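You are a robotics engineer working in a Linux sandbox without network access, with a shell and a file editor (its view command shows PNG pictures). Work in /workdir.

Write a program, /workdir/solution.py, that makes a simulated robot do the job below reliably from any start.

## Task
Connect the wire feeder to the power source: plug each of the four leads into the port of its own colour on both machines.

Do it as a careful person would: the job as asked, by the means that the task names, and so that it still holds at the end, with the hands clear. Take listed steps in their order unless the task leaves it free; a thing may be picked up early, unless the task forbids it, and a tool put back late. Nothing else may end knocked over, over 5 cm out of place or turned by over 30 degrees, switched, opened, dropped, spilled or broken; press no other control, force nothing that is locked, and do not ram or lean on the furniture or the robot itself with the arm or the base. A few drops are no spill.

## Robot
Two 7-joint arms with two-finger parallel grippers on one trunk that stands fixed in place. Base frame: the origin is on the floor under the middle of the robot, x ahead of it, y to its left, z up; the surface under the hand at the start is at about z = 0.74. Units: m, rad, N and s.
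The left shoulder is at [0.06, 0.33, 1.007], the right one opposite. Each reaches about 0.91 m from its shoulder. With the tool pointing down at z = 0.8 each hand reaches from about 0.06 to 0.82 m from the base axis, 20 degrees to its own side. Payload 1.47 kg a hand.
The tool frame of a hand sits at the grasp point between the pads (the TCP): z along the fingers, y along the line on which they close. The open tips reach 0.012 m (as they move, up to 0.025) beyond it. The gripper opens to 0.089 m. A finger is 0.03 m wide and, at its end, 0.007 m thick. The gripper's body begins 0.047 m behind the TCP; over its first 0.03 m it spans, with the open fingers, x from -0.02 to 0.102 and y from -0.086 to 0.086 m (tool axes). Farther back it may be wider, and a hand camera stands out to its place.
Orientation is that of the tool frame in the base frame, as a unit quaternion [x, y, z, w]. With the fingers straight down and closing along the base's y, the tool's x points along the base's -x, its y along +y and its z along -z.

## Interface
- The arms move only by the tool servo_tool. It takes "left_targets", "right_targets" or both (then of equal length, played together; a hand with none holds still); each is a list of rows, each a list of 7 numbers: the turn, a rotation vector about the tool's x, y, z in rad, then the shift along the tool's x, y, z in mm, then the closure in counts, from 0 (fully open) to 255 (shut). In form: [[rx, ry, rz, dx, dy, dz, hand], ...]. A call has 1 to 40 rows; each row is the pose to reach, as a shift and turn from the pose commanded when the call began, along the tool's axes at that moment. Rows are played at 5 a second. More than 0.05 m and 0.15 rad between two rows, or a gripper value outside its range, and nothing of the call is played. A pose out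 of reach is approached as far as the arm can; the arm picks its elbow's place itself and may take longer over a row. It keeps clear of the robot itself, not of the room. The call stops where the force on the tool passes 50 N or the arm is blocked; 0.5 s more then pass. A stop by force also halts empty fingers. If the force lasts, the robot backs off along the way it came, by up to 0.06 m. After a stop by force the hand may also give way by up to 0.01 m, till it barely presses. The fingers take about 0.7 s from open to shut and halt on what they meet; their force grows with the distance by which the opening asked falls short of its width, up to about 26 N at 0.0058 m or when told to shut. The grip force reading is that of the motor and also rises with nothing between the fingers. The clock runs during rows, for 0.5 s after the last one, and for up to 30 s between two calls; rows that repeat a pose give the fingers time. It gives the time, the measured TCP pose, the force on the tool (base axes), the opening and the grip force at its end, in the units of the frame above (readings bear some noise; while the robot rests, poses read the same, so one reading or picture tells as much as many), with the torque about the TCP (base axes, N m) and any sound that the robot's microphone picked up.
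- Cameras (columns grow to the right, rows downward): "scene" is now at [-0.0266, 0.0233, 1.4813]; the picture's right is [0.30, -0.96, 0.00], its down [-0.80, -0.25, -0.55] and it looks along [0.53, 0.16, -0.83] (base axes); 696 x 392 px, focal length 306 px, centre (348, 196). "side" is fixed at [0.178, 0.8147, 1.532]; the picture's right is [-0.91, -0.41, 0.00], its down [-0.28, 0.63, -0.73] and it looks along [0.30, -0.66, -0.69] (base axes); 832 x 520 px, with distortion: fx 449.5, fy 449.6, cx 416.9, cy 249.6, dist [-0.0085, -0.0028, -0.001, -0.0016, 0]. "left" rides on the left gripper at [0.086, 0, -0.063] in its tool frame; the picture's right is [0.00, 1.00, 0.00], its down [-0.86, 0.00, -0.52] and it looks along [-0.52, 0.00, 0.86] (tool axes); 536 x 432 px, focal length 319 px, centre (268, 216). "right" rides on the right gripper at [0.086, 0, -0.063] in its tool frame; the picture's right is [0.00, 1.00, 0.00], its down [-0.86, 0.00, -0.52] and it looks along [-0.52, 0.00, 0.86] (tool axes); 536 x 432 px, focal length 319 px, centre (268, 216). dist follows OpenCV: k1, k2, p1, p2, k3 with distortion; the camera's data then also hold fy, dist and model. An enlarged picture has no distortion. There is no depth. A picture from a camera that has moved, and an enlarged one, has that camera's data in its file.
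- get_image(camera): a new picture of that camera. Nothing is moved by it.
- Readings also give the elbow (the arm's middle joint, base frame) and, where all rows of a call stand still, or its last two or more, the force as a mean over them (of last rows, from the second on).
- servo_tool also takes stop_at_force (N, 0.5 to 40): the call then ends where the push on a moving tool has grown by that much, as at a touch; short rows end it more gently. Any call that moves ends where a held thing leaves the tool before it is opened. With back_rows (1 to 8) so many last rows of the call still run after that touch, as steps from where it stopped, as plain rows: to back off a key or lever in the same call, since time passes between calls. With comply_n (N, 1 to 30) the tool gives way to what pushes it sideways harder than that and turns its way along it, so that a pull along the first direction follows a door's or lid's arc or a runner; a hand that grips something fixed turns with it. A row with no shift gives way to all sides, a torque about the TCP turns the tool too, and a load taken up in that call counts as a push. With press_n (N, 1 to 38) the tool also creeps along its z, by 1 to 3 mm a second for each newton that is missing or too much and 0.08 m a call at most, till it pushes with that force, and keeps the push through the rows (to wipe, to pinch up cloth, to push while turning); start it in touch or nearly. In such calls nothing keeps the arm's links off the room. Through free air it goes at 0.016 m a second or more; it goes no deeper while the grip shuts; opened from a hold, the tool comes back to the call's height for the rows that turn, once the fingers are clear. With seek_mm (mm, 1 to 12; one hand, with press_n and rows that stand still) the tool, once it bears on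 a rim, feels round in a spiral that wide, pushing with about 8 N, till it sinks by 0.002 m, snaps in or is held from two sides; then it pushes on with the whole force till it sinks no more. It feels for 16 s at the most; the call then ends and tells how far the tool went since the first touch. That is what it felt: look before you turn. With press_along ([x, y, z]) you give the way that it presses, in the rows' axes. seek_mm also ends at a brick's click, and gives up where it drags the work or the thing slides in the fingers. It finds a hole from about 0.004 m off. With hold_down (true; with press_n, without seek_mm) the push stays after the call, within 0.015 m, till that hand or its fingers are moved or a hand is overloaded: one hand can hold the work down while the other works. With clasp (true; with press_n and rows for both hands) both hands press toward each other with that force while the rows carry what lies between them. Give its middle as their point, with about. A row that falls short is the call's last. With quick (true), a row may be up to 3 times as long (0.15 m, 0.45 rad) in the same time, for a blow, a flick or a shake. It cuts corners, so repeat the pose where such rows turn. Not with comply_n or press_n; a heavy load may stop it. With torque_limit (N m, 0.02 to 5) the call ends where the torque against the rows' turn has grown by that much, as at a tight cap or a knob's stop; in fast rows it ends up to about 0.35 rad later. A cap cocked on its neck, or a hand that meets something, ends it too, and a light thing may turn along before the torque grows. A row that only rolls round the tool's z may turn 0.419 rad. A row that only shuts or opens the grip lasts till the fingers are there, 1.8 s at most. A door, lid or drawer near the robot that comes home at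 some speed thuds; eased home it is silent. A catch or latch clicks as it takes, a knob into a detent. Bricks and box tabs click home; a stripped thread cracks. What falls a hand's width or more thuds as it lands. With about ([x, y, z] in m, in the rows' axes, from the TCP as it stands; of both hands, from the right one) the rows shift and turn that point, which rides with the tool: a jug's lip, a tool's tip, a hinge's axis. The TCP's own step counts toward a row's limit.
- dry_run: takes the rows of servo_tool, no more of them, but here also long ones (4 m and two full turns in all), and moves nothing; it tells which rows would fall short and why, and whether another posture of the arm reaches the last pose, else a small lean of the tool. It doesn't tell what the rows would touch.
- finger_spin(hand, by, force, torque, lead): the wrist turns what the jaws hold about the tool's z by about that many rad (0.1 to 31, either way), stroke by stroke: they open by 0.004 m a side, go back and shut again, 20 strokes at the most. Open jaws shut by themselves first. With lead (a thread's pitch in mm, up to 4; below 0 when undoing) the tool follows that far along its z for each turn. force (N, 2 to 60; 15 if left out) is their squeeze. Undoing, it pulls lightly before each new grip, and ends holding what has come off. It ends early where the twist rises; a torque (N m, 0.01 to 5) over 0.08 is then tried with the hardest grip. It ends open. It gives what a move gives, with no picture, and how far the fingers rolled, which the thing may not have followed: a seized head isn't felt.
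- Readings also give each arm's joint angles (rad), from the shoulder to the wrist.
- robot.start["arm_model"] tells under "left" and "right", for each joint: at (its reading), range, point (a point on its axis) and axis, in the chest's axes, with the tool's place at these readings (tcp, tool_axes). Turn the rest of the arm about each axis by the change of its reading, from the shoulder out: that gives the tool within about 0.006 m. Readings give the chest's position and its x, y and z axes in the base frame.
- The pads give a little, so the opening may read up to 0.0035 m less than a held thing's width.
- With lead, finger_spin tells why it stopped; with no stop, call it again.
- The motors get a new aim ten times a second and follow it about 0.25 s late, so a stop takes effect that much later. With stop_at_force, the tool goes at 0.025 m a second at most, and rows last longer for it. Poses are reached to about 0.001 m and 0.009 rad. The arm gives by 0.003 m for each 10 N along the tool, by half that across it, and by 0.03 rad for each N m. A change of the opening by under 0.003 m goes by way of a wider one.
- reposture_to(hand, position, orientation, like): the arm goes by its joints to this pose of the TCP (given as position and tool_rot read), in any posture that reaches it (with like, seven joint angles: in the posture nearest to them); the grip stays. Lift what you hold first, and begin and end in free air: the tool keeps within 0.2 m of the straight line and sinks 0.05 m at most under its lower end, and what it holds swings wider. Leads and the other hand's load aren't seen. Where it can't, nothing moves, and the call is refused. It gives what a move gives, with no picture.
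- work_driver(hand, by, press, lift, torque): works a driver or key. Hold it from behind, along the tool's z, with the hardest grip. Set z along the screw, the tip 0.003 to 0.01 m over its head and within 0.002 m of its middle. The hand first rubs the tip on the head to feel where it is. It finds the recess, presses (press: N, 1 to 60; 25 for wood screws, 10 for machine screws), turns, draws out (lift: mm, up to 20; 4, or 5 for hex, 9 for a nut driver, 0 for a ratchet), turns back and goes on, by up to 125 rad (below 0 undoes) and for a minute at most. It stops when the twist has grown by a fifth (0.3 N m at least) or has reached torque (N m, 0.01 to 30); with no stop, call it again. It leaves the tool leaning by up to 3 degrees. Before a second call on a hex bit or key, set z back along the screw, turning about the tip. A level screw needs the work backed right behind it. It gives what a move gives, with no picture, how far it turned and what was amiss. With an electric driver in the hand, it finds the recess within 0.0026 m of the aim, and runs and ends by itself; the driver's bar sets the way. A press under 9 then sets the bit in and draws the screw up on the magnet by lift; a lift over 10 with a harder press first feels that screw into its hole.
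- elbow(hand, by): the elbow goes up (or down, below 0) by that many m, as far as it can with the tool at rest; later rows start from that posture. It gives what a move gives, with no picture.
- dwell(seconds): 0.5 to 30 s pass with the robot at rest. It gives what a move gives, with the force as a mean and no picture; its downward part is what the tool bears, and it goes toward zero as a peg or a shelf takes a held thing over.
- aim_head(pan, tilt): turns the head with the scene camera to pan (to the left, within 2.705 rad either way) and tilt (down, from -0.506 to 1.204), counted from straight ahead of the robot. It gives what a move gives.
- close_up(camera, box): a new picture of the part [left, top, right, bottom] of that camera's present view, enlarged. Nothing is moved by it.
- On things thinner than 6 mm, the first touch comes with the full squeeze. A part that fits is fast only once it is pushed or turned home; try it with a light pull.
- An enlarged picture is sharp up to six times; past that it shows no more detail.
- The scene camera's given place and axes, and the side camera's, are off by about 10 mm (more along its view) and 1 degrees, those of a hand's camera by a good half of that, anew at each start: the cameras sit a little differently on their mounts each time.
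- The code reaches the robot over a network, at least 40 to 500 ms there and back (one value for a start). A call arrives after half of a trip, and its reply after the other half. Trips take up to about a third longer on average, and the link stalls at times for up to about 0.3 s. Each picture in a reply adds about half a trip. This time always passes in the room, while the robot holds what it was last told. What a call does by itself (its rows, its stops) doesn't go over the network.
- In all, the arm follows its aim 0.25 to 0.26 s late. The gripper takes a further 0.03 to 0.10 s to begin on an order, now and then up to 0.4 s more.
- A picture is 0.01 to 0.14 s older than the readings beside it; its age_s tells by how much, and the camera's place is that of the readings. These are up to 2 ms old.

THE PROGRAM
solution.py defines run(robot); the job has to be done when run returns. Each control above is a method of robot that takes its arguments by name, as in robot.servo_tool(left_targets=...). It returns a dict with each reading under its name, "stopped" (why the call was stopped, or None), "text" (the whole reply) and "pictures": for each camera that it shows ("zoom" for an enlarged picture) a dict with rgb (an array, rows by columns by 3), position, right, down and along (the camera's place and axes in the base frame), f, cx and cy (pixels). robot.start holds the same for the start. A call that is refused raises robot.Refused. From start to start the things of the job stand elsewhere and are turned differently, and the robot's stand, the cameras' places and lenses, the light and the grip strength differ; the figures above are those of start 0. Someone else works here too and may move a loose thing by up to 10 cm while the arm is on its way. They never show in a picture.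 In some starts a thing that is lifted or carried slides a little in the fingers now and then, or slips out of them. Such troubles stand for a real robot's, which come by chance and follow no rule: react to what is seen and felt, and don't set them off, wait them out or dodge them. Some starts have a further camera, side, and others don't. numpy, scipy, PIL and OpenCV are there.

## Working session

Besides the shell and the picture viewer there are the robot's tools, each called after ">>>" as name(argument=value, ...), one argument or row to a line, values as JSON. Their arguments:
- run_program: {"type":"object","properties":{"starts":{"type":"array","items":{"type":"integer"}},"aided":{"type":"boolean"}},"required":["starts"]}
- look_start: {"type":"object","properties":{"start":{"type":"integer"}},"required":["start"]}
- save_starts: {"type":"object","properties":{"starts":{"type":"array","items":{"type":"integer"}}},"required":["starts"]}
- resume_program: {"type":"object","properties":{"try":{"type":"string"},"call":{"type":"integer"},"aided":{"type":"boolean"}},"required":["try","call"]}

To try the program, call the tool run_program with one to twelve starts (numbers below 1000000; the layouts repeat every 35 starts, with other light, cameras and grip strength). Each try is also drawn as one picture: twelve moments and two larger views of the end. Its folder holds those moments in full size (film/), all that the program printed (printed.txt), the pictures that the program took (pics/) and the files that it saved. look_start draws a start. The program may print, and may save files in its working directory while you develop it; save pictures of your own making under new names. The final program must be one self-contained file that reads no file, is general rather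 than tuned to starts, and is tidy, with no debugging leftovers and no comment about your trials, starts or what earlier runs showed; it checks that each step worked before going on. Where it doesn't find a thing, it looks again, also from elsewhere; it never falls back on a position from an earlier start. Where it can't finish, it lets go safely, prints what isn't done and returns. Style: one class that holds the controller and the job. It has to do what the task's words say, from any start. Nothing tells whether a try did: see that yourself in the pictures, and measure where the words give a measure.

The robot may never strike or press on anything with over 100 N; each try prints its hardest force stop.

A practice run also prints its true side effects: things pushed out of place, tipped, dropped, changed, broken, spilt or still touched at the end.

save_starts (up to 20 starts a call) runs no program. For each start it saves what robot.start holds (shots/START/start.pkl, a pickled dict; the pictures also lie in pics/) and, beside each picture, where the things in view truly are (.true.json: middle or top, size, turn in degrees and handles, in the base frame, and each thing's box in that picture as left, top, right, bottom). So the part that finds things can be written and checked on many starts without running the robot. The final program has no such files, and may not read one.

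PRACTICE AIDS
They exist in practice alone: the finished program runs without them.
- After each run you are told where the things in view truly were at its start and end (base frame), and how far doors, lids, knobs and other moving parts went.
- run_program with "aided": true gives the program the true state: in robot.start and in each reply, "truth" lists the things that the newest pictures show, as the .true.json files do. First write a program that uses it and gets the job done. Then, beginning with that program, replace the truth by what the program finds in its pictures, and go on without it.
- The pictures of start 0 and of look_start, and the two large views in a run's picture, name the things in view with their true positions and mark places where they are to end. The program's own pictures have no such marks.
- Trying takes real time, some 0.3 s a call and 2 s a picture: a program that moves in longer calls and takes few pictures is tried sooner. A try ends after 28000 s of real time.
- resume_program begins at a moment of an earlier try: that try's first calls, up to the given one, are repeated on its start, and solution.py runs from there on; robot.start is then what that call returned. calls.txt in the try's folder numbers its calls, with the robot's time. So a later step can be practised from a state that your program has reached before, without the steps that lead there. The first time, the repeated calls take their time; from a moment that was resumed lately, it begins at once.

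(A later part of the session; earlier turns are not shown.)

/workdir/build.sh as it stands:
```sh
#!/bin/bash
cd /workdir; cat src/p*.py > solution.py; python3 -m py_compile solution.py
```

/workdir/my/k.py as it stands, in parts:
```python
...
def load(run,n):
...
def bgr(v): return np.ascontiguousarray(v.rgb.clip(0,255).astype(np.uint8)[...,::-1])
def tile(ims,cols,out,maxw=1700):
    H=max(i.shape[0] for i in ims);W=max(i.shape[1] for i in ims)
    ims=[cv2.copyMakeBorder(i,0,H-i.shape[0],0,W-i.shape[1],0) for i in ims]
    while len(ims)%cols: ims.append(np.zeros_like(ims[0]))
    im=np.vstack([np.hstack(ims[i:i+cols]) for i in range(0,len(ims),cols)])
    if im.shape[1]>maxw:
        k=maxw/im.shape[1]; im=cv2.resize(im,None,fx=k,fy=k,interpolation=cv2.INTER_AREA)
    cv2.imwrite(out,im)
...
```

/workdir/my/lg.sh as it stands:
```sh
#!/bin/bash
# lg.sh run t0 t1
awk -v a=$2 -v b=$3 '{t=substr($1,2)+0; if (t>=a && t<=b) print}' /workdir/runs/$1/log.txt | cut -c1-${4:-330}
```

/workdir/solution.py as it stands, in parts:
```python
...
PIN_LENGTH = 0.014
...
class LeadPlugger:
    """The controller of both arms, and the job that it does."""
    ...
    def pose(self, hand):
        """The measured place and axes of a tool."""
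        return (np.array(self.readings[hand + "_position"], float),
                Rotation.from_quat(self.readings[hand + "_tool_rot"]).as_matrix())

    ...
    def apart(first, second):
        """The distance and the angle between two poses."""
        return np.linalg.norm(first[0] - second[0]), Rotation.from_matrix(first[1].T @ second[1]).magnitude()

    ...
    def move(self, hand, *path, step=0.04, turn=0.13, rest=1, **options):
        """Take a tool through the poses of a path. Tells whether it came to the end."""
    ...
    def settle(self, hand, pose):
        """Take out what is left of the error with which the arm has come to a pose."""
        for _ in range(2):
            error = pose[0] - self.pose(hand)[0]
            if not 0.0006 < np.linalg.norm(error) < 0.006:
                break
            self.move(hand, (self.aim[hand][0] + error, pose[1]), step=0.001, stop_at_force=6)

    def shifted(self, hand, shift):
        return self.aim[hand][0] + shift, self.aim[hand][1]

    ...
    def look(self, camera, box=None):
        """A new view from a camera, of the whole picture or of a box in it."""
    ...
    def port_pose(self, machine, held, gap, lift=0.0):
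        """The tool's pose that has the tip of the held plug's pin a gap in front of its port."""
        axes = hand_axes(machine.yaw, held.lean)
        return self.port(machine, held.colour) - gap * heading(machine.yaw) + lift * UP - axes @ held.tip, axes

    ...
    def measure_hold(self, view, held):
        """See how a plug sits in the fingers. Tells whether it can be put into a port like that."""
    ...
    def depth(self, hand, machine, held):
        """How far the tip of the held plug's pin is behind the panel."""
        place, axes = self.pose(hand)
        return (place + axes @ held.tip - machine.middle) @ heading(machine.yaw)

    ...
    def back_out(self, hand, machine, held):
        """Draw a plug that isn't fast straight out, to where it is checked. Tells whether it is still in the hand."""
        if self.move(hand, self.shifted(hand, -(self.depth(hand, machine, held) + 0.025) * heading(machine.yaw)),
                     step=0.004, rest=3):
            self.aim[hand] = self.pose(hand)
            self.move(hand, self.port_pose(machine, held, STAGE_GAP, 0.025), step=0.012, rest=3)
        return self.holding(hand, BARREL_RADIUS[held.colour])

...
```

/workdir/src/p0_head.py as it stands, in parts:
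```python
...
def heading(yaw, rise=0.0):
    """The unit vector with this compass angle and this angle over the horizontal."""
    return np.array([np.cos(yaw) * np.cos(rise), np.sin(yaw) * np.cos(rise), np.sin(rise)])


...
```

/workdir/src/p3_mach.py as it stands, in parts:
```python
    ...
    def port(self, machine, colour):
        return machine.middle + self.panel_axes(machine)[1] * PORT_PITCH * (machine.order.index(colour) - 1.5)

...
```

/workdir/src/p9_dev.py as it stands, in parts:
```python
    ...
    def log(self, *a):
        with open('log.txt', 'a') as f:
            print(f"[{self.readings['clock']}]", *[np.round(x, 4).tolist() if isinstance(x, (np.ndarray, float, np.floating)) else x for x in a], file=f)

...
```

>>> run_program(
  starts=[1,2,3,4,13,19],
  aided=true,
)

```text
start 1: the program ran to its end; ended at 587 s after 320 calls; force stops 0; side effects: none; picture: runs/010_start1/film.png
truly, at the start (base frame, m): blue water hose middle [0.436, 0.025, 0.745]; blue plug middle [0.406, 0.326, 0.747], turned 5.0 degrees; blue plug middle [0.473, -0.275, 0.747], turned -173.0 degrees; yellow gas hose middle [0.397, -0.007, 0.743]; yellow plug middle [0.457, 0.289, 0.747], turned -9.0 degrees; yellow plug middle [0.333, -0.303, 0.747], turned 168.0 degrees; black power cable middle [0.515, 0.146, 0.744]; black plug middle [0.506, 0.448, 0.749], turned 1.0 degrees; black plug middle [0.52, -0.156, 0.749], turned -179.0 degrees; red return hose middle [0.595, 0.126, 0.744]; red plug middle [0.617, 0.427, 0.747], turned -5.0 degrees; red plug middle [0.568, -0.175, 0.747], turned 175.0 degrees
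truly, at the end (base frame, m): blue water hose middle [0.527, 0.076, 0.765]; blue plug middle [0.668, 0.266, 0.79], turned -80.0 degrees; blue plug middle [0.649, -0.106, 0.789], turned -90.0 degrees; yellow gas hose middle [0.515, 0.089, 0.764]; yellow plug middle [0.688, 0.14, 0.79], turned -81.0 degrees; yellow plug middle [0.647, 0.021, 0.79], turned -88.0 degrees; black power cable middle [0.525, 0.141, 0.762]; black plug middle [0.657, 0.329, 0.79], turned -80.0 degrees; black plug middle [0.648, -0.043, 0.79], turned -89.0 degrees; red return hose middle [0.538, 0.025, 0.762]; red plug middle [0.678, 0.203, 0.79], turned -81.0 degrees; red plug middle [0.65, -0.171, 0.79], turned -89.0 degrees
truly, parts that move: white sample box lid flap turns from 90 (shut) to 0 (open) degrees: 0 at the start, 0 to 0 on the way, 0 at the end; white sample box left lid wing turns from 90 (shut) to 0 (open) degrees: 0 at the start, 0 to 0 on the way, 0 at the end
Done: all four leads are seated in both machines.
setbacks [{'red': 1}, {'red': 1, 'black': 1}]

start 2: the program ran to its end; ended at 1014 s after 639 calls; force stops 0; side effects: none; picture: runs/010_start2/film.png
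truly, at the start (base frame, m): blue water hose middle [0.44, -0.055, 0.744]; blue plug middle [0.412, 0.246, 0.747], turned 5.0 degrees; blue plug middle [0.469, -0.356, 0.747], turned -175.0 degrees; yellow gas hose middle [0.535, 0.108, 0.745]; yellow plug middle [0.566, 0.407, 0.747], turned -10.0 degrees; yellow plug middle [0.567, -0.191, 0.748], turned -163.0 degrees; black power cable middle [0.55, -0.027, 0.744]; black plug middle [0.574, 0.275, 0.749], turned -1.0 degrees; black plug middle [0.507, -0.326, 0.749], turned 172.0 degrees; red return hose middle [0.608, 0.083, 0.744]; red plug middle [0.609, 0.386, 0.747], turned 4.0 degrees; red plug middle [0.599, -0.219, 0.747], turned 179.0 degrees
truly, at the end (base frame, m): blue water hose middle [0.513, 0.026, 0.766]; blue plug middle [0.654, 0.208, 0.79], turned -80.0 degrees; blue plug middle [0.628, -0.173, 0.789], turned -94.0 degrees; yellow gas hose middle [0.513, 0.003, 0.773]; yellow plug middle [0.676, 0.082, 0.79], turned 100.0 degrees; yellow plug middle [0.637, -0.045, 0.79], turned 85.0 degrees; black power cable middle [0.513, 0.07, 0.76]; black plug middle [0.643, 0.27, 0.79], turned -78.0 degrees; black plug middle [0.632, -0.109, 0.789], turned -93.0 degrees; red return hose middle [0.523, -0.023, 0.767]; red plug middle [0.665, 0.145, 0.79], turned 100.0 degrees; red plug middle [0.624, -0.236, 0.789], turned 85.0 degrees
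truly, parts that move: white sample box lid flap turns from 90 (shut) to 0 (open) degrees: 0 at the start, 0 to 0 on the way, 0 at the end; white sample box left lid wing turns from 90 (shut) to 0 (open) degrees: 0 at the start, 0 to 0 on the way, 0 at the end; white sample box lid turns from 90 (shut) to 0 (open) degrees: 0 at the start, 0 to 0 on the way, 0 at the end
Done: all four leads are seated in both machines.
setbacks [{'red': 1, 'black': 1}, {'red': 5, 'yellow': 8}]

start 3: the program ran to its end; ended at 521 s after 365 calls; force stops 0; side effects: none; picture: runs/010_start3/film.png
truly, at the start (base frame, m): blue water hose middle [0.418, 0.124, 0.745]; blue plug middle [0.407, 0.424, 0.747], turned 2.0 degrees; blue plug middle [0.381, -0.168, 0.748], turned 158.0 degrees; yellow gas hose middle [0.394, 0.007, 0.743]; yellow plug middle [0.33, 0.302, 0.747], turned 13.0 degrees; yellow plug middle [0.458, -0.288, 0.747], turned -169.0 degrees; black power cable middle [0.509, -0.08, 0.747]; black plug middle [0.441, 0.215, 0.749], turned -166.0 degrees; black plug middle [0.552, -0.379, 0.75], turned 2.0 degrees; red return hose middle [0.526, -0.012, 0.744]; red plug middle [0.503, 0.285, 0.747], turned 10.0 degrees; red plug middle [0.5, -0.309, 0.747], turned 176.0 degrees
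truly, at the end (base frame, m): blue water hose middle [0.426, 0.058, 0.766]; blue plug middle [0.55, 0.237, 0.79], turned -80.0 degrees; blue plug middle [0.565, -0.137, 0.79], turned -99.0 degrees; yellow gas hose middle [0.423, 0.053, 0.769]; yellow plug middle [0.57, 0.111, 0.789], turned -80.0 degrees; yellow plug middle [0.584, -0.011, 0.79], turned -98.0 degrees; black power cable middle [0.425, 0.104, 0.769]; black plug middle [0.539, 0.301, 0.79], turned 100.0 degrees; black plug middle [0.575, -0.074, 0.79], turned 81.0 degrees; red return hose middle [0.429, -0.01, 0.761]; red plug middle [0.56, 0.174, 0.79], turned -81.0 degrees; red plug middle [0.556, -0.2, 0.79], turned -98.0 degrees
truly, parts that move: white sample box lid flap turns from 90 (shut) to 0 (open) degrees: 0 at the start, 0 to 0 on the way, 0 at the end; white sample box lid turns from 90 (shut) to 0 (open) degrees: 0 at the start, 0 to 0 on the way, 0 at the end; white sample box right lid wing turns from 90 (shut) to 0 (open) degrees: 0 at the start, 0 to 0 on the way, 0 at the end
Done: all four leads are seated in both machines.
setbacks [{'red': 2}, {'red': 2, 'black': 2}]

start 4: the program ran to its end; ended at 698 s after 465 calls; force stops 0; side effects: none; picture: runs/010_start4/film.png
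truly, at the start (base frame, m): blue water hose middle [0.297, 0.161, 0.744]; blue plug middle [0.313, 0.463, 0.747], turned -3.0 degrees; blue plug middle [0.281, -0.14, 0.747], turned 177.0 degrees; yellow gas hose middle [0.398, 0.131, 0.743]; yellow plug middle [0.407, 0.432, 0.747], turned -2.0 degrees; yellow plug middle [0.388, -0.17, 0.747], turned -179.0 degrees; black power cable middle [0.437, -0.007, 0.744]; black plug middle [0.513, 0.284, 0.749], turned -21.0 degrees; black plug middle [0.419, -0.307, 0.749], turned -177.0 degrees; red return hose middle [0.513, 0.173, 0.744]; red plug middle [0.561, 0.472, 0.747], turned -10.0 degrees; red plug middle [0.459, -0.124, 0.747], turned 170.0 degrees; power source middle [0.721, 0.237, 0.855], turned -90.0 degrees
truly, at the end (base frame, m): blue water hose middle [0.453, 0.075, 0.765]; blue plug middle [0.578, 0.268, 0.789], turned -89.0 degrees; blue plug middle [0.575, -0.12, 0.79], turned -85.0 degrees; yellow gas hose middle [0.417, 0.081, 0.764]; yellow plug middle [0.579, 0.141, 0.79], turned -91.0 degrees; yellow plug middle [0.561, 0.007, 0.789], turned -84.0 degrees; black power cable middle [0.452, 0.136, 0.763]; black plug middle [0.578, 0.332, 0.789], turned -88.0 degrees; black plug middle [0.568, -0.056, 0.79], turned -86.0 degrees; red return hose middle [0.455, 0.005, 0.764]; red plug middle [0.578, 0.204, 0.789], turned 91.0 degrees; red plug middle [0.582, -0.184, 0.79], turned 94.0 degrees; white sample box lid flap middle [0.417, -0.599, 0.741], turned to 0.0 degrees (shut 90.0, open 0.0)
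truly, parts that move: white sample box lid flap turns from 90 (shut) to 0 (open) degrees: 0 at the start, 0 to 0 on the way, 0 at the end
Done: all four leads are seated in both machines.
setbacks [{'red': 4, 'yellow': 2}, {'red': 2, 'blue': 1}]

start 13: the program ran to its end; ended at 659 s after 425 calls; force stops 0; side effects: none; picture: runs/010_start13/film.png
truly, at the start (base frame, m): blue water hose middle [0.266, 0.005, 0.744]; blue plug middle [0.298, 0.306, 0.747], turned -6.0 degrees; blue plug middle [0.233, -0.295, 0.747], turned 174.0 degrees; yellow gas hose middle [0.397, 0.139, 0.745]; yellow plug middle [0.4, 0.44, 0.747], turned -5.0 degrees; yellow plug middle [0.456, -0.153, 0.748], turned -153.0 degrees; black power cable middle [0.394, 0.023, 0.746]; black plug middle [0.405, 0.325, 0.749], turned -1.0 degrees; black plug middle [0.365, -0.277, 0.749], turned 173.0 degrees; red return hose middle [0.475, 0.097, 0.744]; red plug middle [0.452, 0.398, 0.747], turned 4.0 degrees; red plug middle [0.493, -0.204, 0.747], turned -176.0 degrees
truly, at the end (base frame, m): blue water hose middle [0.392, 0.084, 0.764]; blue plug middle [0.533, 0.255, 0.79], turned -72.0 degrees; blue plug middle [0.524, -0.095, 0.79], turned -98.0 degrees; yellow gas hose middle [0.42, 0.139, 0.768]; yellow plug middle [0.572, 0.133, 0.789], turned -73.0 degrees; yellow plug middle [0.542, 0.032, 0.79], turned -97.0 degrees; black power cable middle [0.386, 0.137, 0.766]; black plug middle [0.513, 0.316, 0.789], turned -72.0 degrees; black plug middle [0.533, -0.031, 0.79], turned -98.0 degrees; red return hose middle [0.399, 0.016, 0.763]; red plug middle [0.552, 0.194, 0.79], turned -73.0 degrees; red plug middle [0.515, -0.158, 0.79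], turned -98.0 degrees; white sample box lid flap middle [0.417, -0.599, 0.741], turned to 0.0 degrees (shut 90.0, open 0.0)
truly, parts that move: white sample box lid flap turns from 90 (shut) to 0 (open) degrees: 0 at the start, 0 to 0 on the way, 0 at the end
Done: all four leads are seated in both machines.
setbacks [{'yellow': 2}, {'red': 1, 'yellow': 1}]

start 19: the program ran to its end; ended at 763 s after 428 calls; force stops 0; side effects: none; picture: runs/010_start19/film.png
truly, at the start (base frame, m): blue water hose middle [0.32, 0.051, 0.745]; blue plug middle [0.322, 0.353, 0.747], turned 1.0 degrees; blue plug middle [0.323, -0.252, 0.747], turned -179.0 degrees; yellow gas hose middle [0.32, 0.054, 0.743]; yellow plug middle [0.256, 0.344, 0.747], turned 4.0 degrees; yellow plug middle [0.383, -0.238, 0.747], turned -169.0 degrees; black power cable middle [0.412, -0.009, 0.744]; black plug middle [0.399, 0.293, 0.749], turned 2.0 degrees; black plug middle [0.42, -0.311, 0.749], turned -178.0 degrees; red return hose middle [0.457, 0.034, 0.744]; red plug middle [0.452, 0.336, 0.747], turned 1.0 degrees; red plug middle [0.457, -0.267, 0.747], turned -180.0 degrees; power source middle [0.638, 0.204, 0.855], turned -80.0 degrees; wire feeder middle [0.651, -0.131, 0.835], turned -86.0 degrees
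truly, at the end (base frame, m): blue water hose middle [0.382, 0.009, 0.764]; blue plug middle [0.492, 0.212, 0.79], turned -80.0 degrees; blue plug middle [0.51, -0.172, 0.79], turned -87.0 degrees; yellow gas hose middle [0.356, 0.018, 0.762]; yellow plug middle [0.513, 0.086, 0.79], turned -81.0 degrees; yellow plug middle [0.502, -0.045, 0.789], turned -86.0 degrees; black power cable middle [0.373, 0.062, 0.764]; black plug middle [0.481, 0.275, 0.79], turned -80.0 degrees; black plug middle [0.506, -0.108, 0.789], turned -87.0 degrees; red return hose middle [0.383, -0.038, 0.767]; red plug middle [0.503, 0.149, 0.79], turned -80.0 degrees; red plug middle [0.514, -0.236, 0.79], turned -88.0 degrees; white sample box lid flap middle [0.417, -0.65, 0.741], turned to 0.0 degrees (shut 90.0, open 0.0)
truly, parts that move: white sample box lid flap turns from 90 (shut) to 0 (open) degrees: 0 at the start, 0 to 0 on the way, 0 at the end; white sample box left lid wing turns from 90 (shut) to 0 (open) degrees: 0 at the start, 0 to 0 on the way, 0 at the end
Done: all four leads are seated in both machines.
setbacks [{'red': 4, 'black': 1}, {'red': 1, 'yellow': 1, 'black': 1}]
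```

```bash
cd /workdir && cat > my/ev.py <<'E'
import sys,re,glob,numpy as np
quiet='-q' in sys.argv
for r in sorted(glob.glob('/workdir/runs/'+sys.argv[1]+'*')):
    print(r.split('/')[-1]); cur=[];odd=False;ports=[];k=0;ks=0
    for l in open(r+'/log.txt'):
        t,_,s=l.strip().partition(' '); s=s.strip()
        if s.startswith('kept'):
            k=s.split()[1]
            if 'survey' in s: ks=k
        elif s.startswith('deliver'): cur+=[t,f'k{ks}',' '.join(s.split()[:3])]
        elif s.startswith('lay out'): cur+=[t,f'k{ks}',re.sub(r'(\.\d\d\d)\d',r'\1',s).replace('lay out ','LAY ').replace(', ',',')]; odd|=not quiet
        elif s.startswith('hover'):
            w=s.split()
            if int(w[-4])>0 or float(w[-2])>0.008: cur.append(f'hover(k{k} cl{w[-4]} mv{w[-2]})'); odd|=float(w[-2])>0.008 or int(w[-4])>25
        elif s.startswith('outline'): sc=float(s.split()[-1])
        elif s.startswith('INHAND'):
            n=list(map(float,re.findall(r'-?\d+\.?\d*',s)))
            if n[0]<0.8 or not 0.8<n[1]<1.12 or sc<0.47 or len(n)>2 and (abs(n[4])>1.8 or abs(n[5])>5): cur.append(f'hold(k{k} {n} {sc})'); odd=True
        elif s.startswith(('not seen','NO GRIP','lead not','RESEAT','SEEK','reposture ref','push 23','push 30')): cur.append(f'{s}(k{k})'); odd|=not (quiet and s.startswith(('SEEK','push 23')) and 'True' in s)
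        elif s.startswith('rests') and ' 0' in s: cur.append(s)
        elif s.startswith('dry') and ks: cur.append('dry') if 'dry' not in cur else 0
        elif s.startswith('port seen'):
            if 'None' in s or np.linalg.norm(eval(s[14:]))>2.1: cur.append(s); odd=True
        elif s.startswith('PORT'): w=s.split(); ports.append((float(w[3]),float(w[5]),float(w[7]),k))
        elif s.startswith('.'):
            for key,name in (('held thing left','OUT'),('heard: pop','POP'),('passed its limit','FORCE'),('blocked','BLOCKED'),('thud','THUD')):
                if key in s: cur.append(name+t); odd=True
        elif s.startswith('==='):
            if odd or ('not in' in s and 'LAY' not in ' '.join(cur)): print('  ',*cur,'=>',s.split(None,2)[2])
            cur=[];odd=False
    if cur: print('   rest:',*cur)
    if ports:
        p=np.array([q[:3] for q in ports]); print('   ports',len(p),'gap',p[:,0].min(),p[:,0].max(),'clear',p[:,1].min(),'col',p[:,2].min(), [q for q in ports if q[0]>1.5 or q[1]<0.42 or q[2]<0.75])
E
python3 my/ev.py 010
```

```text
010_start1
   [73.9] k1 LAY left red [0.616,0.425] 86 to [0.586,0.410] 57 spot [0.616,0.425] r 0.007 lean -0.3 clutter 0 => not in
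   [107.1] k3 LAY right red [0.568,-0.170] -96 to [0.568,-0.140] -72 spot [0.568,-0.170] r 0.007 lean 0.0 clutter 0 => not in
   [140.1] k5 deliver right red SEEK depth 0.0143 True(k8) => IN
   [188.8] k9 deliver left red push 23 depth 0.0142 True(k12) => IN
   [241.1] k13 deliver left black SEEK depth 0.0138 True(k16) => IN
   [285.1] k17 LAY right black [0.522,-0.170] -87 to [0.567,-0.095] -72 spot [0.522,-0.170] r 0.009 lean 0.0 clutter 0 => not in
   [318.7] k19 deliver right black SEEK depth 0.0138 True(k22) => IN
   [362.1] k23 deliver left yellow SEEK depth 0.0143 True(k26) => IN
   [458.4] k31 deliver right blue push 23 depth 0.0139 True(k34) => IN
   [506.3] k35 deliver left blue push 23 depth 0.014 True(k38) => IN
   ports 8 gap -0.2 0.2 clear 0.5099999904632568 col 0.91 []
010_start13
   [64.4] k1 LAY right red [0.493,-0.202] -86 to [0.418,-0.202] -86 spot [0.476,-0.028] r 0.004 lean 0.3 clutter 0 => not in
   [92.2] k3 deliver right red hold(k6 [4.2, 0.81, 0.2, 0.1, 0.5, -8.0] 0.6200000047683716) SEEK depth 0.0148 True(k6) => IN
   [133.7] k7 deliver left red push 23 depth 0.0139 True(k10) => IN
   [180.1] k11 LAY right yellow [0.433,-0.160] -71 to [0.448,-0.085] -72 spot [0.416,-0.108] r 0.003 lean 0.0 clutter 4 => not in
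   [247.8] k17 deliver left black SEEK depth 0.0135 True(k20) => IN
   [331.2] k25 deliver right blue SEEK depth 0.014 True(k28) => IN
   [433.8] k36 LAY left yellow [0.347,0.233] -70 to [0.392,0.338] -86 spot [0.331,0.274] r 0.003 lean 0.0 clutter 0 => not in
   [494.9] k42 LAY left yellow [0.431,0.539] 78 to [0.416,0.449] 72 spot [0.422,0.495] r 0.003 lean 0.0 clutter 0 => not in
   [521.2] k44 deliver left yellow push 23 depth 0.0129 False(k47) push 30 depth 0.0168 True(k47) => IN
   rest: RESEAT yellow(k55) push 23 depth 0.0146 False(k55) push 30 depth 0.018 False(k55) POP[612.7]
   ports 16 gap -0.3 3.6 clear 0.4099999964237213 col 0.67 [(0.1, 0.4099999964237213, 0.89, '52'), (3.6, 0.6200000047683716, 0.68, '53'), (-0.1, 0.6000000238418579, 0.67, '62')]
010_start19
   [65.5] k1 LAY left red [0.452,0.335] 90 to [0.407,0.365] 57 spot [0.445,0.241] r 0.004 lean 0.3 clutter 0 NO GRIP(k2) => not in
   [92.4] k3 LAY left red [0.452,0.335] 92 to [0.407,0.365] 57 spot [0.445,0.230] r 0.004 lean 0.3 clutter 0 NO GRIP(k4) => not in
   [117.3] k5 LAY right red [0.456,-0.264] -89 to [0.366,-0.309] -86 spot [0.456,-0.264] r 0.007 lean 0.0 clutter 0 => not in
   [148.1] k7 LAY left red [0.457,0.278] 85 to [0.382,0.368] 86 spot [0.442,0.195] r 0.004 lean -0.3 clutter 0 => not in
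   [226.1] k13 deliver right blue push 23 depth 0.0135 True(k16) => IN
   [278.3] k17 LAY left black [0.402,0.291] 90 to [0.327,0.336] 100 spot [0.402,0.291] r 0.009 lean 0.0 clutter 0 => not in
   [311.0] k19 LAY left red [0.386,0.369] 80 to [0.371,0.399] 86 spot [0.386,0.369] r 0.007 lean 0.0 clutter 0 => not in
   [386.3] k25 deliver right yellow push 23 depth 0.0102 False(k28) push 30 depth 0.0166 False(k28) hold(k29 [-0.9, 0.91, 0.1, 0.4, 0.0, 1.0] 0.6499999761581421) => not in
   [458.1] k30 deliver right yellow push 23 depth 0.0141 True(k33) => IN
   [507.5] k34 LAY right black [0.421,-0.252] -83 to [0.391,-0.267] -72 spot [0.421,-0.252] r 0.009 lean 0.0 clutter 0 => not in
   [536.2] k36 deliver right black push 23 depth 0.0136 True(k39) => IN
   [582.2] k40 deliver right red SEEK depth 0.0138 True(k43) => IN
   [688.6] k50 deliver left black SEEK depth 0.0135 True(k53) => IN
   ports 8 gap -0.5 0.2 clear 0.5099999904632568 col 0.89 []
010_start2
   dry [72.2] k1 LAY left red [0.600,-0.215] -90 to [0.555,-0.305] -57 spot [0.619,0.035] r 0.004 lean -0.3 clutter 0 NO GRIP(k2) => not in
   dry [106.2] k3 LAY left red [0.600,-0.215] -91 to [0.555,-0.230] -57 spot [0.623,0.034] r 0.004 lean -0.3 clutter 0 NO GRIP(k4) => not in
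   [131.2] k5 deliver right yellow OUT[147.9] => not in
   [158.6] k8 LAY left red [0.609,0.384] 92 to [0.504,0.369] 100 spot [0.609,0.384] r 0.007 lean 0.0 clutter 0 => not in
   [188.4] k10 LAY left black [0.574,0.272] 90 to [0.574,0.227] 72 spot [0.574,0.272] r 0.009 lean 0.0 clutter 0 => not in
   [216.8] k12 deliver left black SEEK depth 0.0141 True(k15) => IN
   [257.4] k16 deliver right black push 23 depth 0.0136 True(k19) => IN
   [303.1] k20 LAY right red [0.582,-0.204] -64 to [0.552,-0.234] -57 spot [0.562,-0.164] r 0.004 lean 0.0 clutter 0 => not in
   [330.5] k22 deliver right blue push 23 depth 0.0156 True(k25) => IN
   [422.1] k30 LAY right red [0.541,-0.240] -74 to [0.511,-0.270] -72 spot [0.541,-0.240] r 0.007 lean 0.0 clutter 0 => not in
   [497.2] k36 deliver right red push 23 depth 0.0163 False(k39) push 30 depth 0.0171 False(k39) hold(k40 [-2.7, 0.88, -0.2, -0.4, 0.3, -0.0] 0.5899999737739563) => not in
   [563.5] k41 deliver right red push 23 depth 0.0122 False(k44) push 30 depth 0.0154 True(k44) => IN
   [613.0] k45 deliver left yellow push 23 depth 0.0147 True(k48) => IN
   [661.6] k49 LAY right yellow [0.518,-0.153] -70 to [0.488,-0.168] -72 spot [0.518,-0.153] r 0.007 lean 0.0 clutter 185 NO GRIP(k50) => not in
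   [706.8] k54 LAY right yellow [0.520,-0.151] -70 to [0.490,-0.166] -72 spot [0.520,-0.151] r 0.007 lean 0.0 clutter 174 NO GRIP(k55) => not in
   [766.8] k60 LAY left yellow [0.393,0.102] 99 to [0.528,0.027] 29 spot [0.399,0.057] r 0.003 lean 0.0 clutter 0 => not in
   [814.9] k64 LAY right yellow [0.596,-0.093] -15 to [0.521,-0.048] -29 spot [0.438,-0.056] r 0.003 lean 0.0 clutter 1 => not in
   [845.5] k66 LAY right yellow [0.587,-0.251] -29 to [0.512,-0.221] -57 spot [0.514,-0.208] r 0.003 lean 0.0 clutter 0 => not in
   [895.3] k71 LAY right yellow [0.536,-0.192] -32 to [0.461,-0.177] -57 spot [0.472,-0.153] r 0.003 lean 0.0 clutter 0 => not in
   [924.7] k73 LAY right yellow [0.475,-0.165] -30 to [0.520,-0.240] -57 spot [0.428,-0.137] r 0.003 lean 0.0 clutter 0 => not in
   [950.8] k75 deliver right yellow SEEK depth 0.015 True(k78) => IN
   ports 8 gap -0.6 0.4 clear 0.5099999904632568 col 0.67 [(-0.4, 0.5699999928474426, 0.67, '84')]
010_start3
   [48.3] k1 LAY right red [0.499,-0.308] -94 to [0.484,-0.353] -72 spot [0.499,-0.308] r 0.007 lean 0.0 clutter 0 OUT[61.8] => not in
   [71.4] k3 LAY right red [0.498,-0.312] -96 to [0.483,-0.357] -72 spot [0.498,-0.312] r 0.007 lean 0.0 clutter 0 => not in
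   [97.2] k5 LAY left red [0.516,0.231] 88 to [0.456,0.291] 86 spot [0.509,0.157] r 0.004 lean 0.3 clutter 0 => not in
   [124.2] k7 deliver left red OUT[139.1] => not in
   [148.3] k10 LAY right black [0.552,-0.378] -80 to [0.507,-0.408] -72 spot [0.552,-0.378] r 0.009 lean 0.0 clutter 0 => not in
   [250.8] k20 deliver right red hold(k23 [1.9, 0.84, -0.2, 0.0, 0.6, -7.0] 0.6200000047683716) SEEK depth 0.0142 True(k23) => IN
   [290.7] k24 LAY right black [0.458,-0.194] -66 to [0.488,-0.119] -57 spot [0.385,-0.027] r 0.004 lean 0.0 clutter 0 => not in
   [384.5] k34 deliver left blue hold(k37 [3.0, 0.87, -0.9, -0.3, 2.2, -2.0] 0.6499999761581421) => IN
   ports 8 gap -0.7 0.3 clear 0.5 col 0.69 [(0.1, 0.5899999737739563, 0.69, '47')]
010_start4
   [50.6] k1 LAY left red [0.561,0.471] 80 to [0.531,0.456] 43 spot [0.561,0.471] r 0.007 lean 0.0 clutter 0 => not in
   [76.5] k3 deliver left black SEEK depth 0.0148 True(k6) => IN
   [116.5] k7 deliver right black SEEK depth 0.014 True(k10) => IN
   [154.4] k11 deliver right red OUT[170.0] => not in
   [179.0] k14 LAY right red [0.474,-0.138] -79 to [0.474,-0.108] -57 spot [0.474,-0.138] r 0.007 lean 0.0 clutter 0 => not in
   [205.3] k16 deliver right red SEEK depth 0.0147 True(k19) => IN
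   [244.2] k20 LAY left red [0.415,0.323] 92 to [0.505,0.263] 57 spot [0.424,0.229] r 0.004 lean 0.0 clutter 0 => not in
   [271.8] k22 LAY left red [0.458,0.289] 78 to [0.503,0.259] 57 spot [0.451,0.244] r 0.004 lean 0.0 clutter 0 => not in
   [296.2] k24 LAY left red [0.504,0.266] 60 to [0.504,0.191] 57 spot [0.504,0.266] r 0.007 lean 0.0 clutter 0 => not in
   [324.2] k26 deliver left red push 23 depth 0.0167 True(k29) => IN
   [365.8] k30 deliver right blue OUT[382.1] => not in
   [391.9] k33 deliver left yellow SEEK depth 0.0125 False(k36) push 23 depth 0.0146 False(k36) push 30 depth 0.0148 False(k36) hold(k37 [-1.4, 0.77, -1.4, -0.1, 0.7, 0.0] 0.5799999833106995) => not in
   [493.6] k42 deliver left blue SEEK depth 0.0149 True(k45) => IN
   [534.6] k46 deliver right yellow SEEK depth 0.0141 True(k49) => IN
   [574.2] k50 deliver left yellow push 23 depth 0.0164 False(k53) push 30 depth 0.0164 False(k53) hold(k54 [-2.4, 0.86, -1.9, -0.3, 0.4, 2.0] 0.5899999737739563) => not in
   [634.1] k55 deliver left yellow push 23 depth 0.0154 True(k58) => IN
   ports 8 gap -0.7 0.2 clear 0.5 col 0.78 []
```

```bash
cd /workdir && f() { my/lg.sh $1 $2 $3 400 | grep -v -e kept -e errands -e outline | sed 's/ q \[[^]]*\]//; s/stops so far: [0-9]//; s/(.* hand): the force on the tool changed.*//' | cut -c1-150; echo; }; f 010_start13 540 566; f 010_start19 410 436; f 010_start19 70 82; f 010_start2 80 92;  cd my; python3 - <<'E'
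from k import *
ims=[]
for run,n in [('010_start13',53),('010_start13',62),('010_start13',52),('010_start19',29),('010_start19',2),('010_start2',2),('010_start2',49),('010_start2',50)]:
    P,d=load(run,n); v=d['views'][-1]; im=bgr(v); cv2.putText(im,f"{run} {n} {d['name']}",(5,18),0,0.55,(0,255,255),1); ims.append(im)
    if d['name']=='port': print([(t['centre'],t['tilt'],t['yaw']) for t in d['truth'] if t['name']==d['colour']+' plug'], P.port(d['machine'],d['colour'])-0.013*S.heading(d['machine'].yaw))
tile(ims,4,'out.png')
E
```

```text
[543.2]    . l [0.5364, 0.1224, 0.8093] err 0.3 0.006 F [-0.1, 0.8, -0.4] w 0.014
[546.7]    . l [0.5481, 0.1253, 0.8093] err 12.6 0.003 F [-0.6, -1.1, -0.6] w 0.014 stopped in row 14 
[546.7] push 6 depth 0.0081 False
[550.1]    . l [0.5503, 0.1259, 0.8086] err 18.4 0.010 F [0.3, -2.6, -1.3] w 0.014 stopped in row 13 
[550.1] push 16 depth 0.0102 False
[554.1]    . l [0.553, 0.1266, 0.808] err 21.5 0.013 F [-1.4, -1.2, 0.7] w 0.014 stopped in row 17 
[554.1] push 23 depth 0.0129 False
[558.6]    . l [0.5567, 0.1277, 0.808] err 23.4 0.014 F [-0.2, -3.5, 0.2] w 0.014 heard: snap stopped in row 19 
[558.6] push 30 depth 0.0168 True
[560.5]    . l [0.5565, 0.1277, 0.8081] err 6.9 0.006 F [-1.3, -1.0, -1.1] w 0.014 stopped in row 6 
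[560.5] pull came 0.0001 True
[561.9]    . l [0.5566, 0.1285, 0.8081] err 1.1 0.006 F [0.4, 0.3, 1.0] w 0.0246
[563.7]    . l [0.5324, 0.1211, 0.8532] err 1.0 0.008 F [-0.5, 0.0, -0.5] w 0.0246
[563.7] ===  yellow IN
[565.4]    . l [0.5319, 0.1214, 1.0492] err 1.0 0.003 F [-0.1, 0.4, 0.3] w 0.0246

[410.0]    . r [0.4334, -0.0485, 0.8362] err 0.5 0.005 F [-0.8, 0.1, -0.5] w 0.0144
[410.0] INHAND nose 4.5 lean 0.96 true-est: along 0.2 across -0.1 up 0.0 tilt 1
[410.0] port seen off [0.0, 0.0, 0.0]
[414.3]    . r [0.4641, -0.046, 0.8115] err 0.7 0.004 F [0.1, -0.5, 0.1] w 0.0144
[415.4]    . r [0.4641, -0.046, 0.8116] err 1.5 0.004 F [-0.4, 0.2, 0.0] w 0.0144
[416.6]    . r [0.465, -0.0473, 0.8113] err 0.7 0.004 F [-0.2, 0.2, -0.4] w 0.0144
[419.8]    . r [0.4749, -0.0462, 0.8108] err 14.7 0.005 F [3.0, 1.5, -1.9] w 0.0144 stopped in row 12 
[419.8] push 6 depth 0.0064 False
[423.3]    . r [0.4779, -0.0457, 0.809] err 19.6 0.014 F [0.0, 0.0, -1.6] w 0.0144 stopped in row 14 
[423.3] push 16 depth 0.0092 False
[427.0]    . r [0.479, -0.0453, 0.8086] err 24.3 0.016 F [-1.8, -1.0, -0.4] w 0.0144 stopped in row 14 
[427.0] push 23 depth 0.0102 False
[432.1]    . r [0.4857, -0.0454, 0.8079] err 23.4 0.032 F [-2.4, -1.9, 1.9] w 0.0144 stopped in row 21 
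[432.1] push 30 depth 0.0166 False
[435.7]    . r [0.4448, -0.0477, 0.8083] err 2.8 0.032 F [0.2, 0.5, 0.2] w 0.0144

[72.7]    . l [0.4383, 0.2346, 0.8166] err 1.1 0.005 F [-0.5, -0.8, -0.2] w 0.0168
[75.5]    . l [0.4412, 0.2429, 0.7874] err 0.6 0.005 F [0.0, 0.3, 0.4] w 0.0168
[78.2]    . l [0.441, 0.2426, 0.7718] err 0.7 0.005 F [-0.3, -0.5, -0.2] w 0.0168
[79.5]    . l [0.4396, 0.2438, 0.7706] err 0.9 0.005 F [0.2, -1.8, 0.4] w 0.0168
[80.9]    . l [0.4408, 0.2427, 0.7718] err 0.6 0.005 F [0.0, 0.2, -0.4] w 0.0168

[80.0]    . l [0.6151, 0.0349, 0.7883] err 0.5 0.004 F [0.6, -0.1, -0.4] w 0.0168
[82.7]    . l [0.6142, 0.0348, 0.7722] err 0.4 0.004 F [-0.2, -0.3, 0.4] w 0.0168
[84.2]    . l [0.6143, 0.0347, 0.7726] err 0.5 0.004 F [0.5, 0.0, 1.2] w 0.0002
[84.2] NO GRIP
[85.7]    . l [0.6143, 0.0347, 0.7726] err 0.5 0.004 F [-0.5, -0.8, 0.2] w 0.0222
[87.2]    . l [0.6145, 0.0341, 0.8129] err 1.1 0.002 F [0.5, -0.7, -0.5] w 0.0222
[87.2] ===  red not in
[89.1]    . l [0.6149, 0.0356, 1.0472] err 3.6 0.006 F [0.2, 0.5, -1.7] w 0.0222

[([0.572, 0.133, 0.789], 92, -72.0), ([0.538, 0.033, 0.79], 91, -98.0)] [0.54100738 0.02998414 0.78976113]
[([0.572, 0.133, 0.789], 91, -73.0), ([0.542, 0.032, 0.79], 90, -97.0)] [0.54100738 0.02998414 0.78976113]
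[([0.552, 0.194, 0.79], 90, -73.0), ([0.515, -0.158, 0.79], 91, -98.0)] [ 0.51586374 -0.16036238  0.78976113]
```

View /workdir/my/out.png

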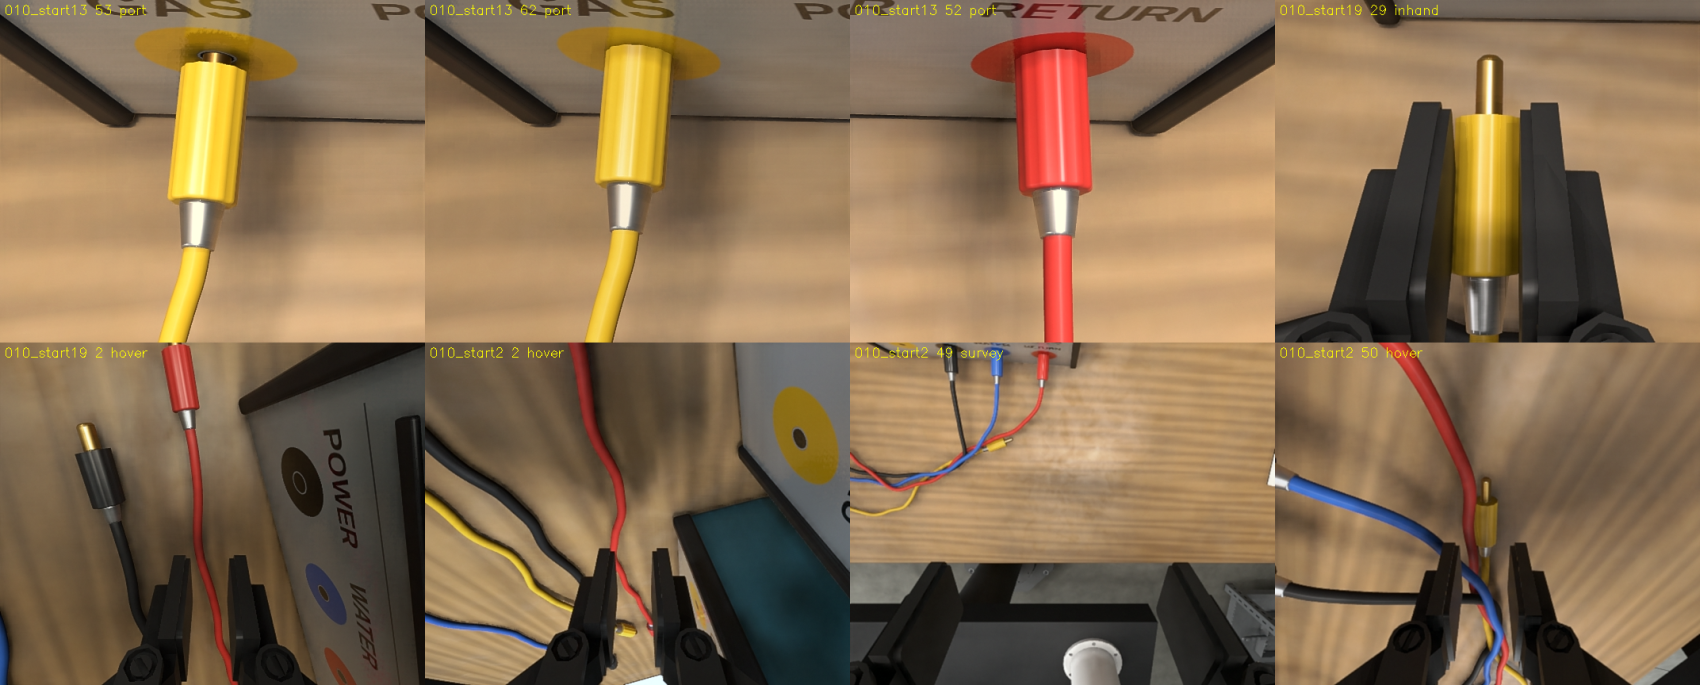

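```bash
cd /workdir && grep -A30 "deliver right yellow" runs/010_start13/log.txt | grep -e push -e pull -e snap | sed 's/ q \[[^]]*\]//' | cut -c1-130; echo; cat runs/009_*/log.txt | grep -e deliver -e "pushed depth" | grep -A1 deliver | grep pushed | awk '{print $5}' | sort | uniq -c;  cat runs/009_*/log.txt runs/010_*/log.txt | grep -e "depth.*True" | awk '{print int($(NF-1)*1000+0.5)}' | sort -n | uniq -c | tr '\n' ';'
cat > src/p9a_exp.py <<'E'


class Exp(LeadPlugger):
    n = 0

    def insert(self, hand, machine, held):
        inward = heading(machine.yaw)
        self.n += 1
        for j in range(3):
            st = (self.n + j) % 3
            view = self.look(hand)
            if not self.measure_hold(view, held):
                return False
            t0 = held.tip.copy(); l0 = held.lean
            path = [self.port_pose(machine, held, gap) for gap in (0.014, 0.004, -PIN_LENGTH)]
            self.move(hand, *path[:2], step=0.008, turn=0.05, stop_at_force=8)
            self.settle(hand, path[1])
            e = len(self.sounds); c = self.readings['clock']; al = (inward @ self.aim[hand][1]).tolist()
            if st != 2:
                self.move(hand, self.shifted(hand, 0.02 * inward), step=0.0012, stop_at_force=3)
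            d0 = self.depth(hand, machine, held)
            if st == 1:
                self.move(hand, self.aim[hand], rest=14, press_n=20, comply_n=2, press_along=al)
            else:
                self.move(hand, self.aim[hand], rest=4, press_n=20, seek_mm=7, press_along=al)
            F = np.array(self.readings[hand + '_contact_force'])
            off = self.pose(hand)[0] - path[2][0]
            res = f"EXP S{st} {held.colour} {hand} touch {1000*d0:.1f} depth {1000*self.depth(hand, machine, held):.1f} {self.sounds[e:]} F {F} dz {1000*off[2]:.1f} rot {self.apart(self.pose(hand), path[2])[1]:.3f} t {self.readings['clock']-c:.1f} stop {bool(self.readings['stopped'])}"
            self.move(hand, self.shifted(hand, -0.007 * inward), step=0.0007, stop_at_force=4)
            res += f" after {self.readings[hand + '_contact_force']} {bool(self.readings['stopped'])}"
            if j == 2 and self.sounds[e:][-1:] == ['snap']:
                self.log(res)
                return True
            if not self.back_out(hand, machine, held):
                self.log(res); return False
            self.measure_hold(self.look(hand), held)
            self.log(res, f"slide {1000*(held.tip-t0)@heading(0,l0):.1f} dlean {held.lean-l0:.2f}")
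        return LeadPlugger.insert(self, hand, machine, held)


def run(robot):
    Exp(robot).run()
E
./build.sh; tail -3 solution.py
```

```text
[233.8] push 6 depth 0.0083 False
[237.0]    . r [0.5211, 0.0327, 0.8074] err 14.4 0.006 F [-1.5, -0.2, 0.3] w 0.0143 heard: snap stopped in row 13 (right hand): th
[237.0] push 16 depth 0.0142 True
[238.7] pull came 0.0 True

     20 False
     65 True
      2 13;     59 14;     60 15;     64 16;     55 17;     11 18;      1 19;
def run(robot):
    Exp(robot).run()
```

>>> run_program(
  starts=[8,9],
  aided=true,
)

```text
start 8: the program ran to its end; ended at 936 s after 642 calls; force stops 0; side effects: none; picture: runs/011_start8/film.png
truly, at the start (base frame, m): blue water hose middle [0.327, 0.098, 0.744]; blue plug middle [0.335, 0.399, 0.747], turned -2.0 degrees; blue plug middle [0.318, -0.204, 0.747], turned 178.0 degrees; yellow gas hose middle [0.424, 0.162, 0.743]; yellow plug middle [0.439, 0.463, 0.747], turned -3.0 degrees; yellow plug middle [0.407, -0.14, 0.747], turned 177.0 degrees; black power cable middle [0.467, 0.044, 0.744]; black plug middle [0.476, 0.347, 0.749], turned -2.0 degrees; black plug middle [0.453, -0.257, 0.749], turned 178.0 degrees; red return hose middle [0.555, -0.021, 0.744]; red plug middle [0.558, 0.281, 0.747], turned -1.0 degrees; red plug middle [0.547, -0.323, 0.747], turned 179.0 degrees; power source middle [0.772, 0.278, 0.855], turned -78.0 degrees
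truly, at the end (base frame, m): blue water hose middle [0.475, 0.119, 0.765]; blue plug middle [0.625, 0.28, 0.79], turned -79.0 degrees; blue plug middle [0.596, -0.073, 0.79], turned -103.0 degrees; yellow gas hose middle [0.485, 0.12, 0.768]; yellow plug middle [0.651, 0.155, 0.789], turned -79.0 degrees; yellow plug middle [0.625, 0.051, 0.79], turned -103.0 degrees; black power cable middle [0.477, 0.172, 0.763]; black plug middle [0.613, 0.343, 0.79], turned -78.0 degrees; black plug middle [0.611, -0.011, 0.79], turned -103.0 degrees; red return hose middle [0.478, 0.054, 0.762]; red plug middle [0.638, 0.218, 0.79], turned -79.0 degrees; red plug middle [0.581, -0.136, 0.79], turned -103.0 degrees; white sample box lid flap middle [0.467, -0.599, 0.741], turned to 0.0 degrees (shut 90.0, open 0.0)
truly, parts that move: white sample box lid flap turns from 90 (shut) to 0 (open) degrees: 0 at the start, 0 to 0 on the way, 0 at the end; white sample box right lid wing turns from 90 (shut) to 0 (open) degrees: 0 at the start, 0 to 0 on the way, 0 at the end; white sample box lid turns from 90 (shut) to 0 (open) degrees: 0 at the start, 0 to 0 on the way, 0 at the end
Done: all four leads are seated in both machines.
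setbacks [{'red': 1, 'yellow': 1}, {'red': 1}]

start 9: the program ran to its end; ended at 1876 s after 1189 calls; force stops 1, the hardest at 53 N; side effects: hook warm lead is still touched; picture: runs/011_start9/film.png
truly, at the start (base frame, m): blue water hose middle [0.43, 0.016, 0.744]; blue plug middle [0.424, 0.318, 0.747], turned 1.0 degrees; blue plug middle [0.437, -0.285, 0.747], turned -179.0 degrees; yellow gas hose middle [0.345, 0.082, 0.743]; yellow plug middle [0.378, 0.381, 0.747], turned -4.0 degrees; yellow plug middle [0.283, -0.212, 0.747], turned 170.0 degrees; black power cable middle [0.333, 0.002, 0.746]; black plug middle [0.272, 0.296, 0.749], turned 7.0 degrees; black plug middle [0.372, -0.295, 0.749], turned -179.0 degrees; red return hose middle [0.515, 0.168, 0.744]; red plug middle [0.564, 0.466, 0.747], turned -10.0 degrees; red plug middle [0.461, -0.129, 0.747], turned 170.0 degrees; power source middle [0.686, 0.271, 0.855], turned -90.0 degrees; wire feeder middle [0.652, -0.062, 0.835], turned -97.0 degrees
truly, at the end (base frame, m): blue water hose middle [0.463, 0.06, 0.789]; blue plug middle [0.541, 0.294, 0.79], turned -85.0 degrees; blue plug middle [0.5, -0.104, 0.789], turned -93.0 degrees; yellow gas hose middle [0.474, -0.038, 0.799]; yellow plug middle [0.54, 0.165, 0.79], turned -84.0 degrees; yellow plug middle [0.476, -0.016, 0.765], turned -137.0 degrees; black power cable middle [0.443, 0.134, 0.786]; black plug middle [0.538, 0.358, 0.79], turned -86.0 degrees; black plug middle [0.501, -0.04, 0.789], turned -91.0 degrees; red return hose middle [0.254, -0.128, 0.714]; red plug middle [0.143, -0.117, 0.493], turned -85.0 degrees; red plug middle [0.5, -0.168, 0.79], turned 88.0 degrees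; white sample box lid flap middle [0.417, -0.599, 0.741], turned to 0.0 degrees (shut 90.0, open 0.0)
truly, parts that move: white sample box lid flap turns from 90 (shut) to 0 (open) degrees: 0 at the start, 0 to 0 on the way, 0 at the end; white sample box lid turns from 90 (shut) to 0 (open) degrees: 0 at the start, 0 to 0 on the way, 0 at the end; white sample box right lid wing turns from 90 (shut) to 0 (open) degrees: 0 at the start, 0 to 0 on the way, 0 at the end
Not done: no plug was seen seated in the red port of the left machine, the yellow port of the left machine, the blue port of the left machine, the black port of the left machine, the yellow port of the right machine, the black port of the right machine.
setbacks [{'red': 3}, {'blue': 1, 'yellow': 1, 'red': 16}]
```

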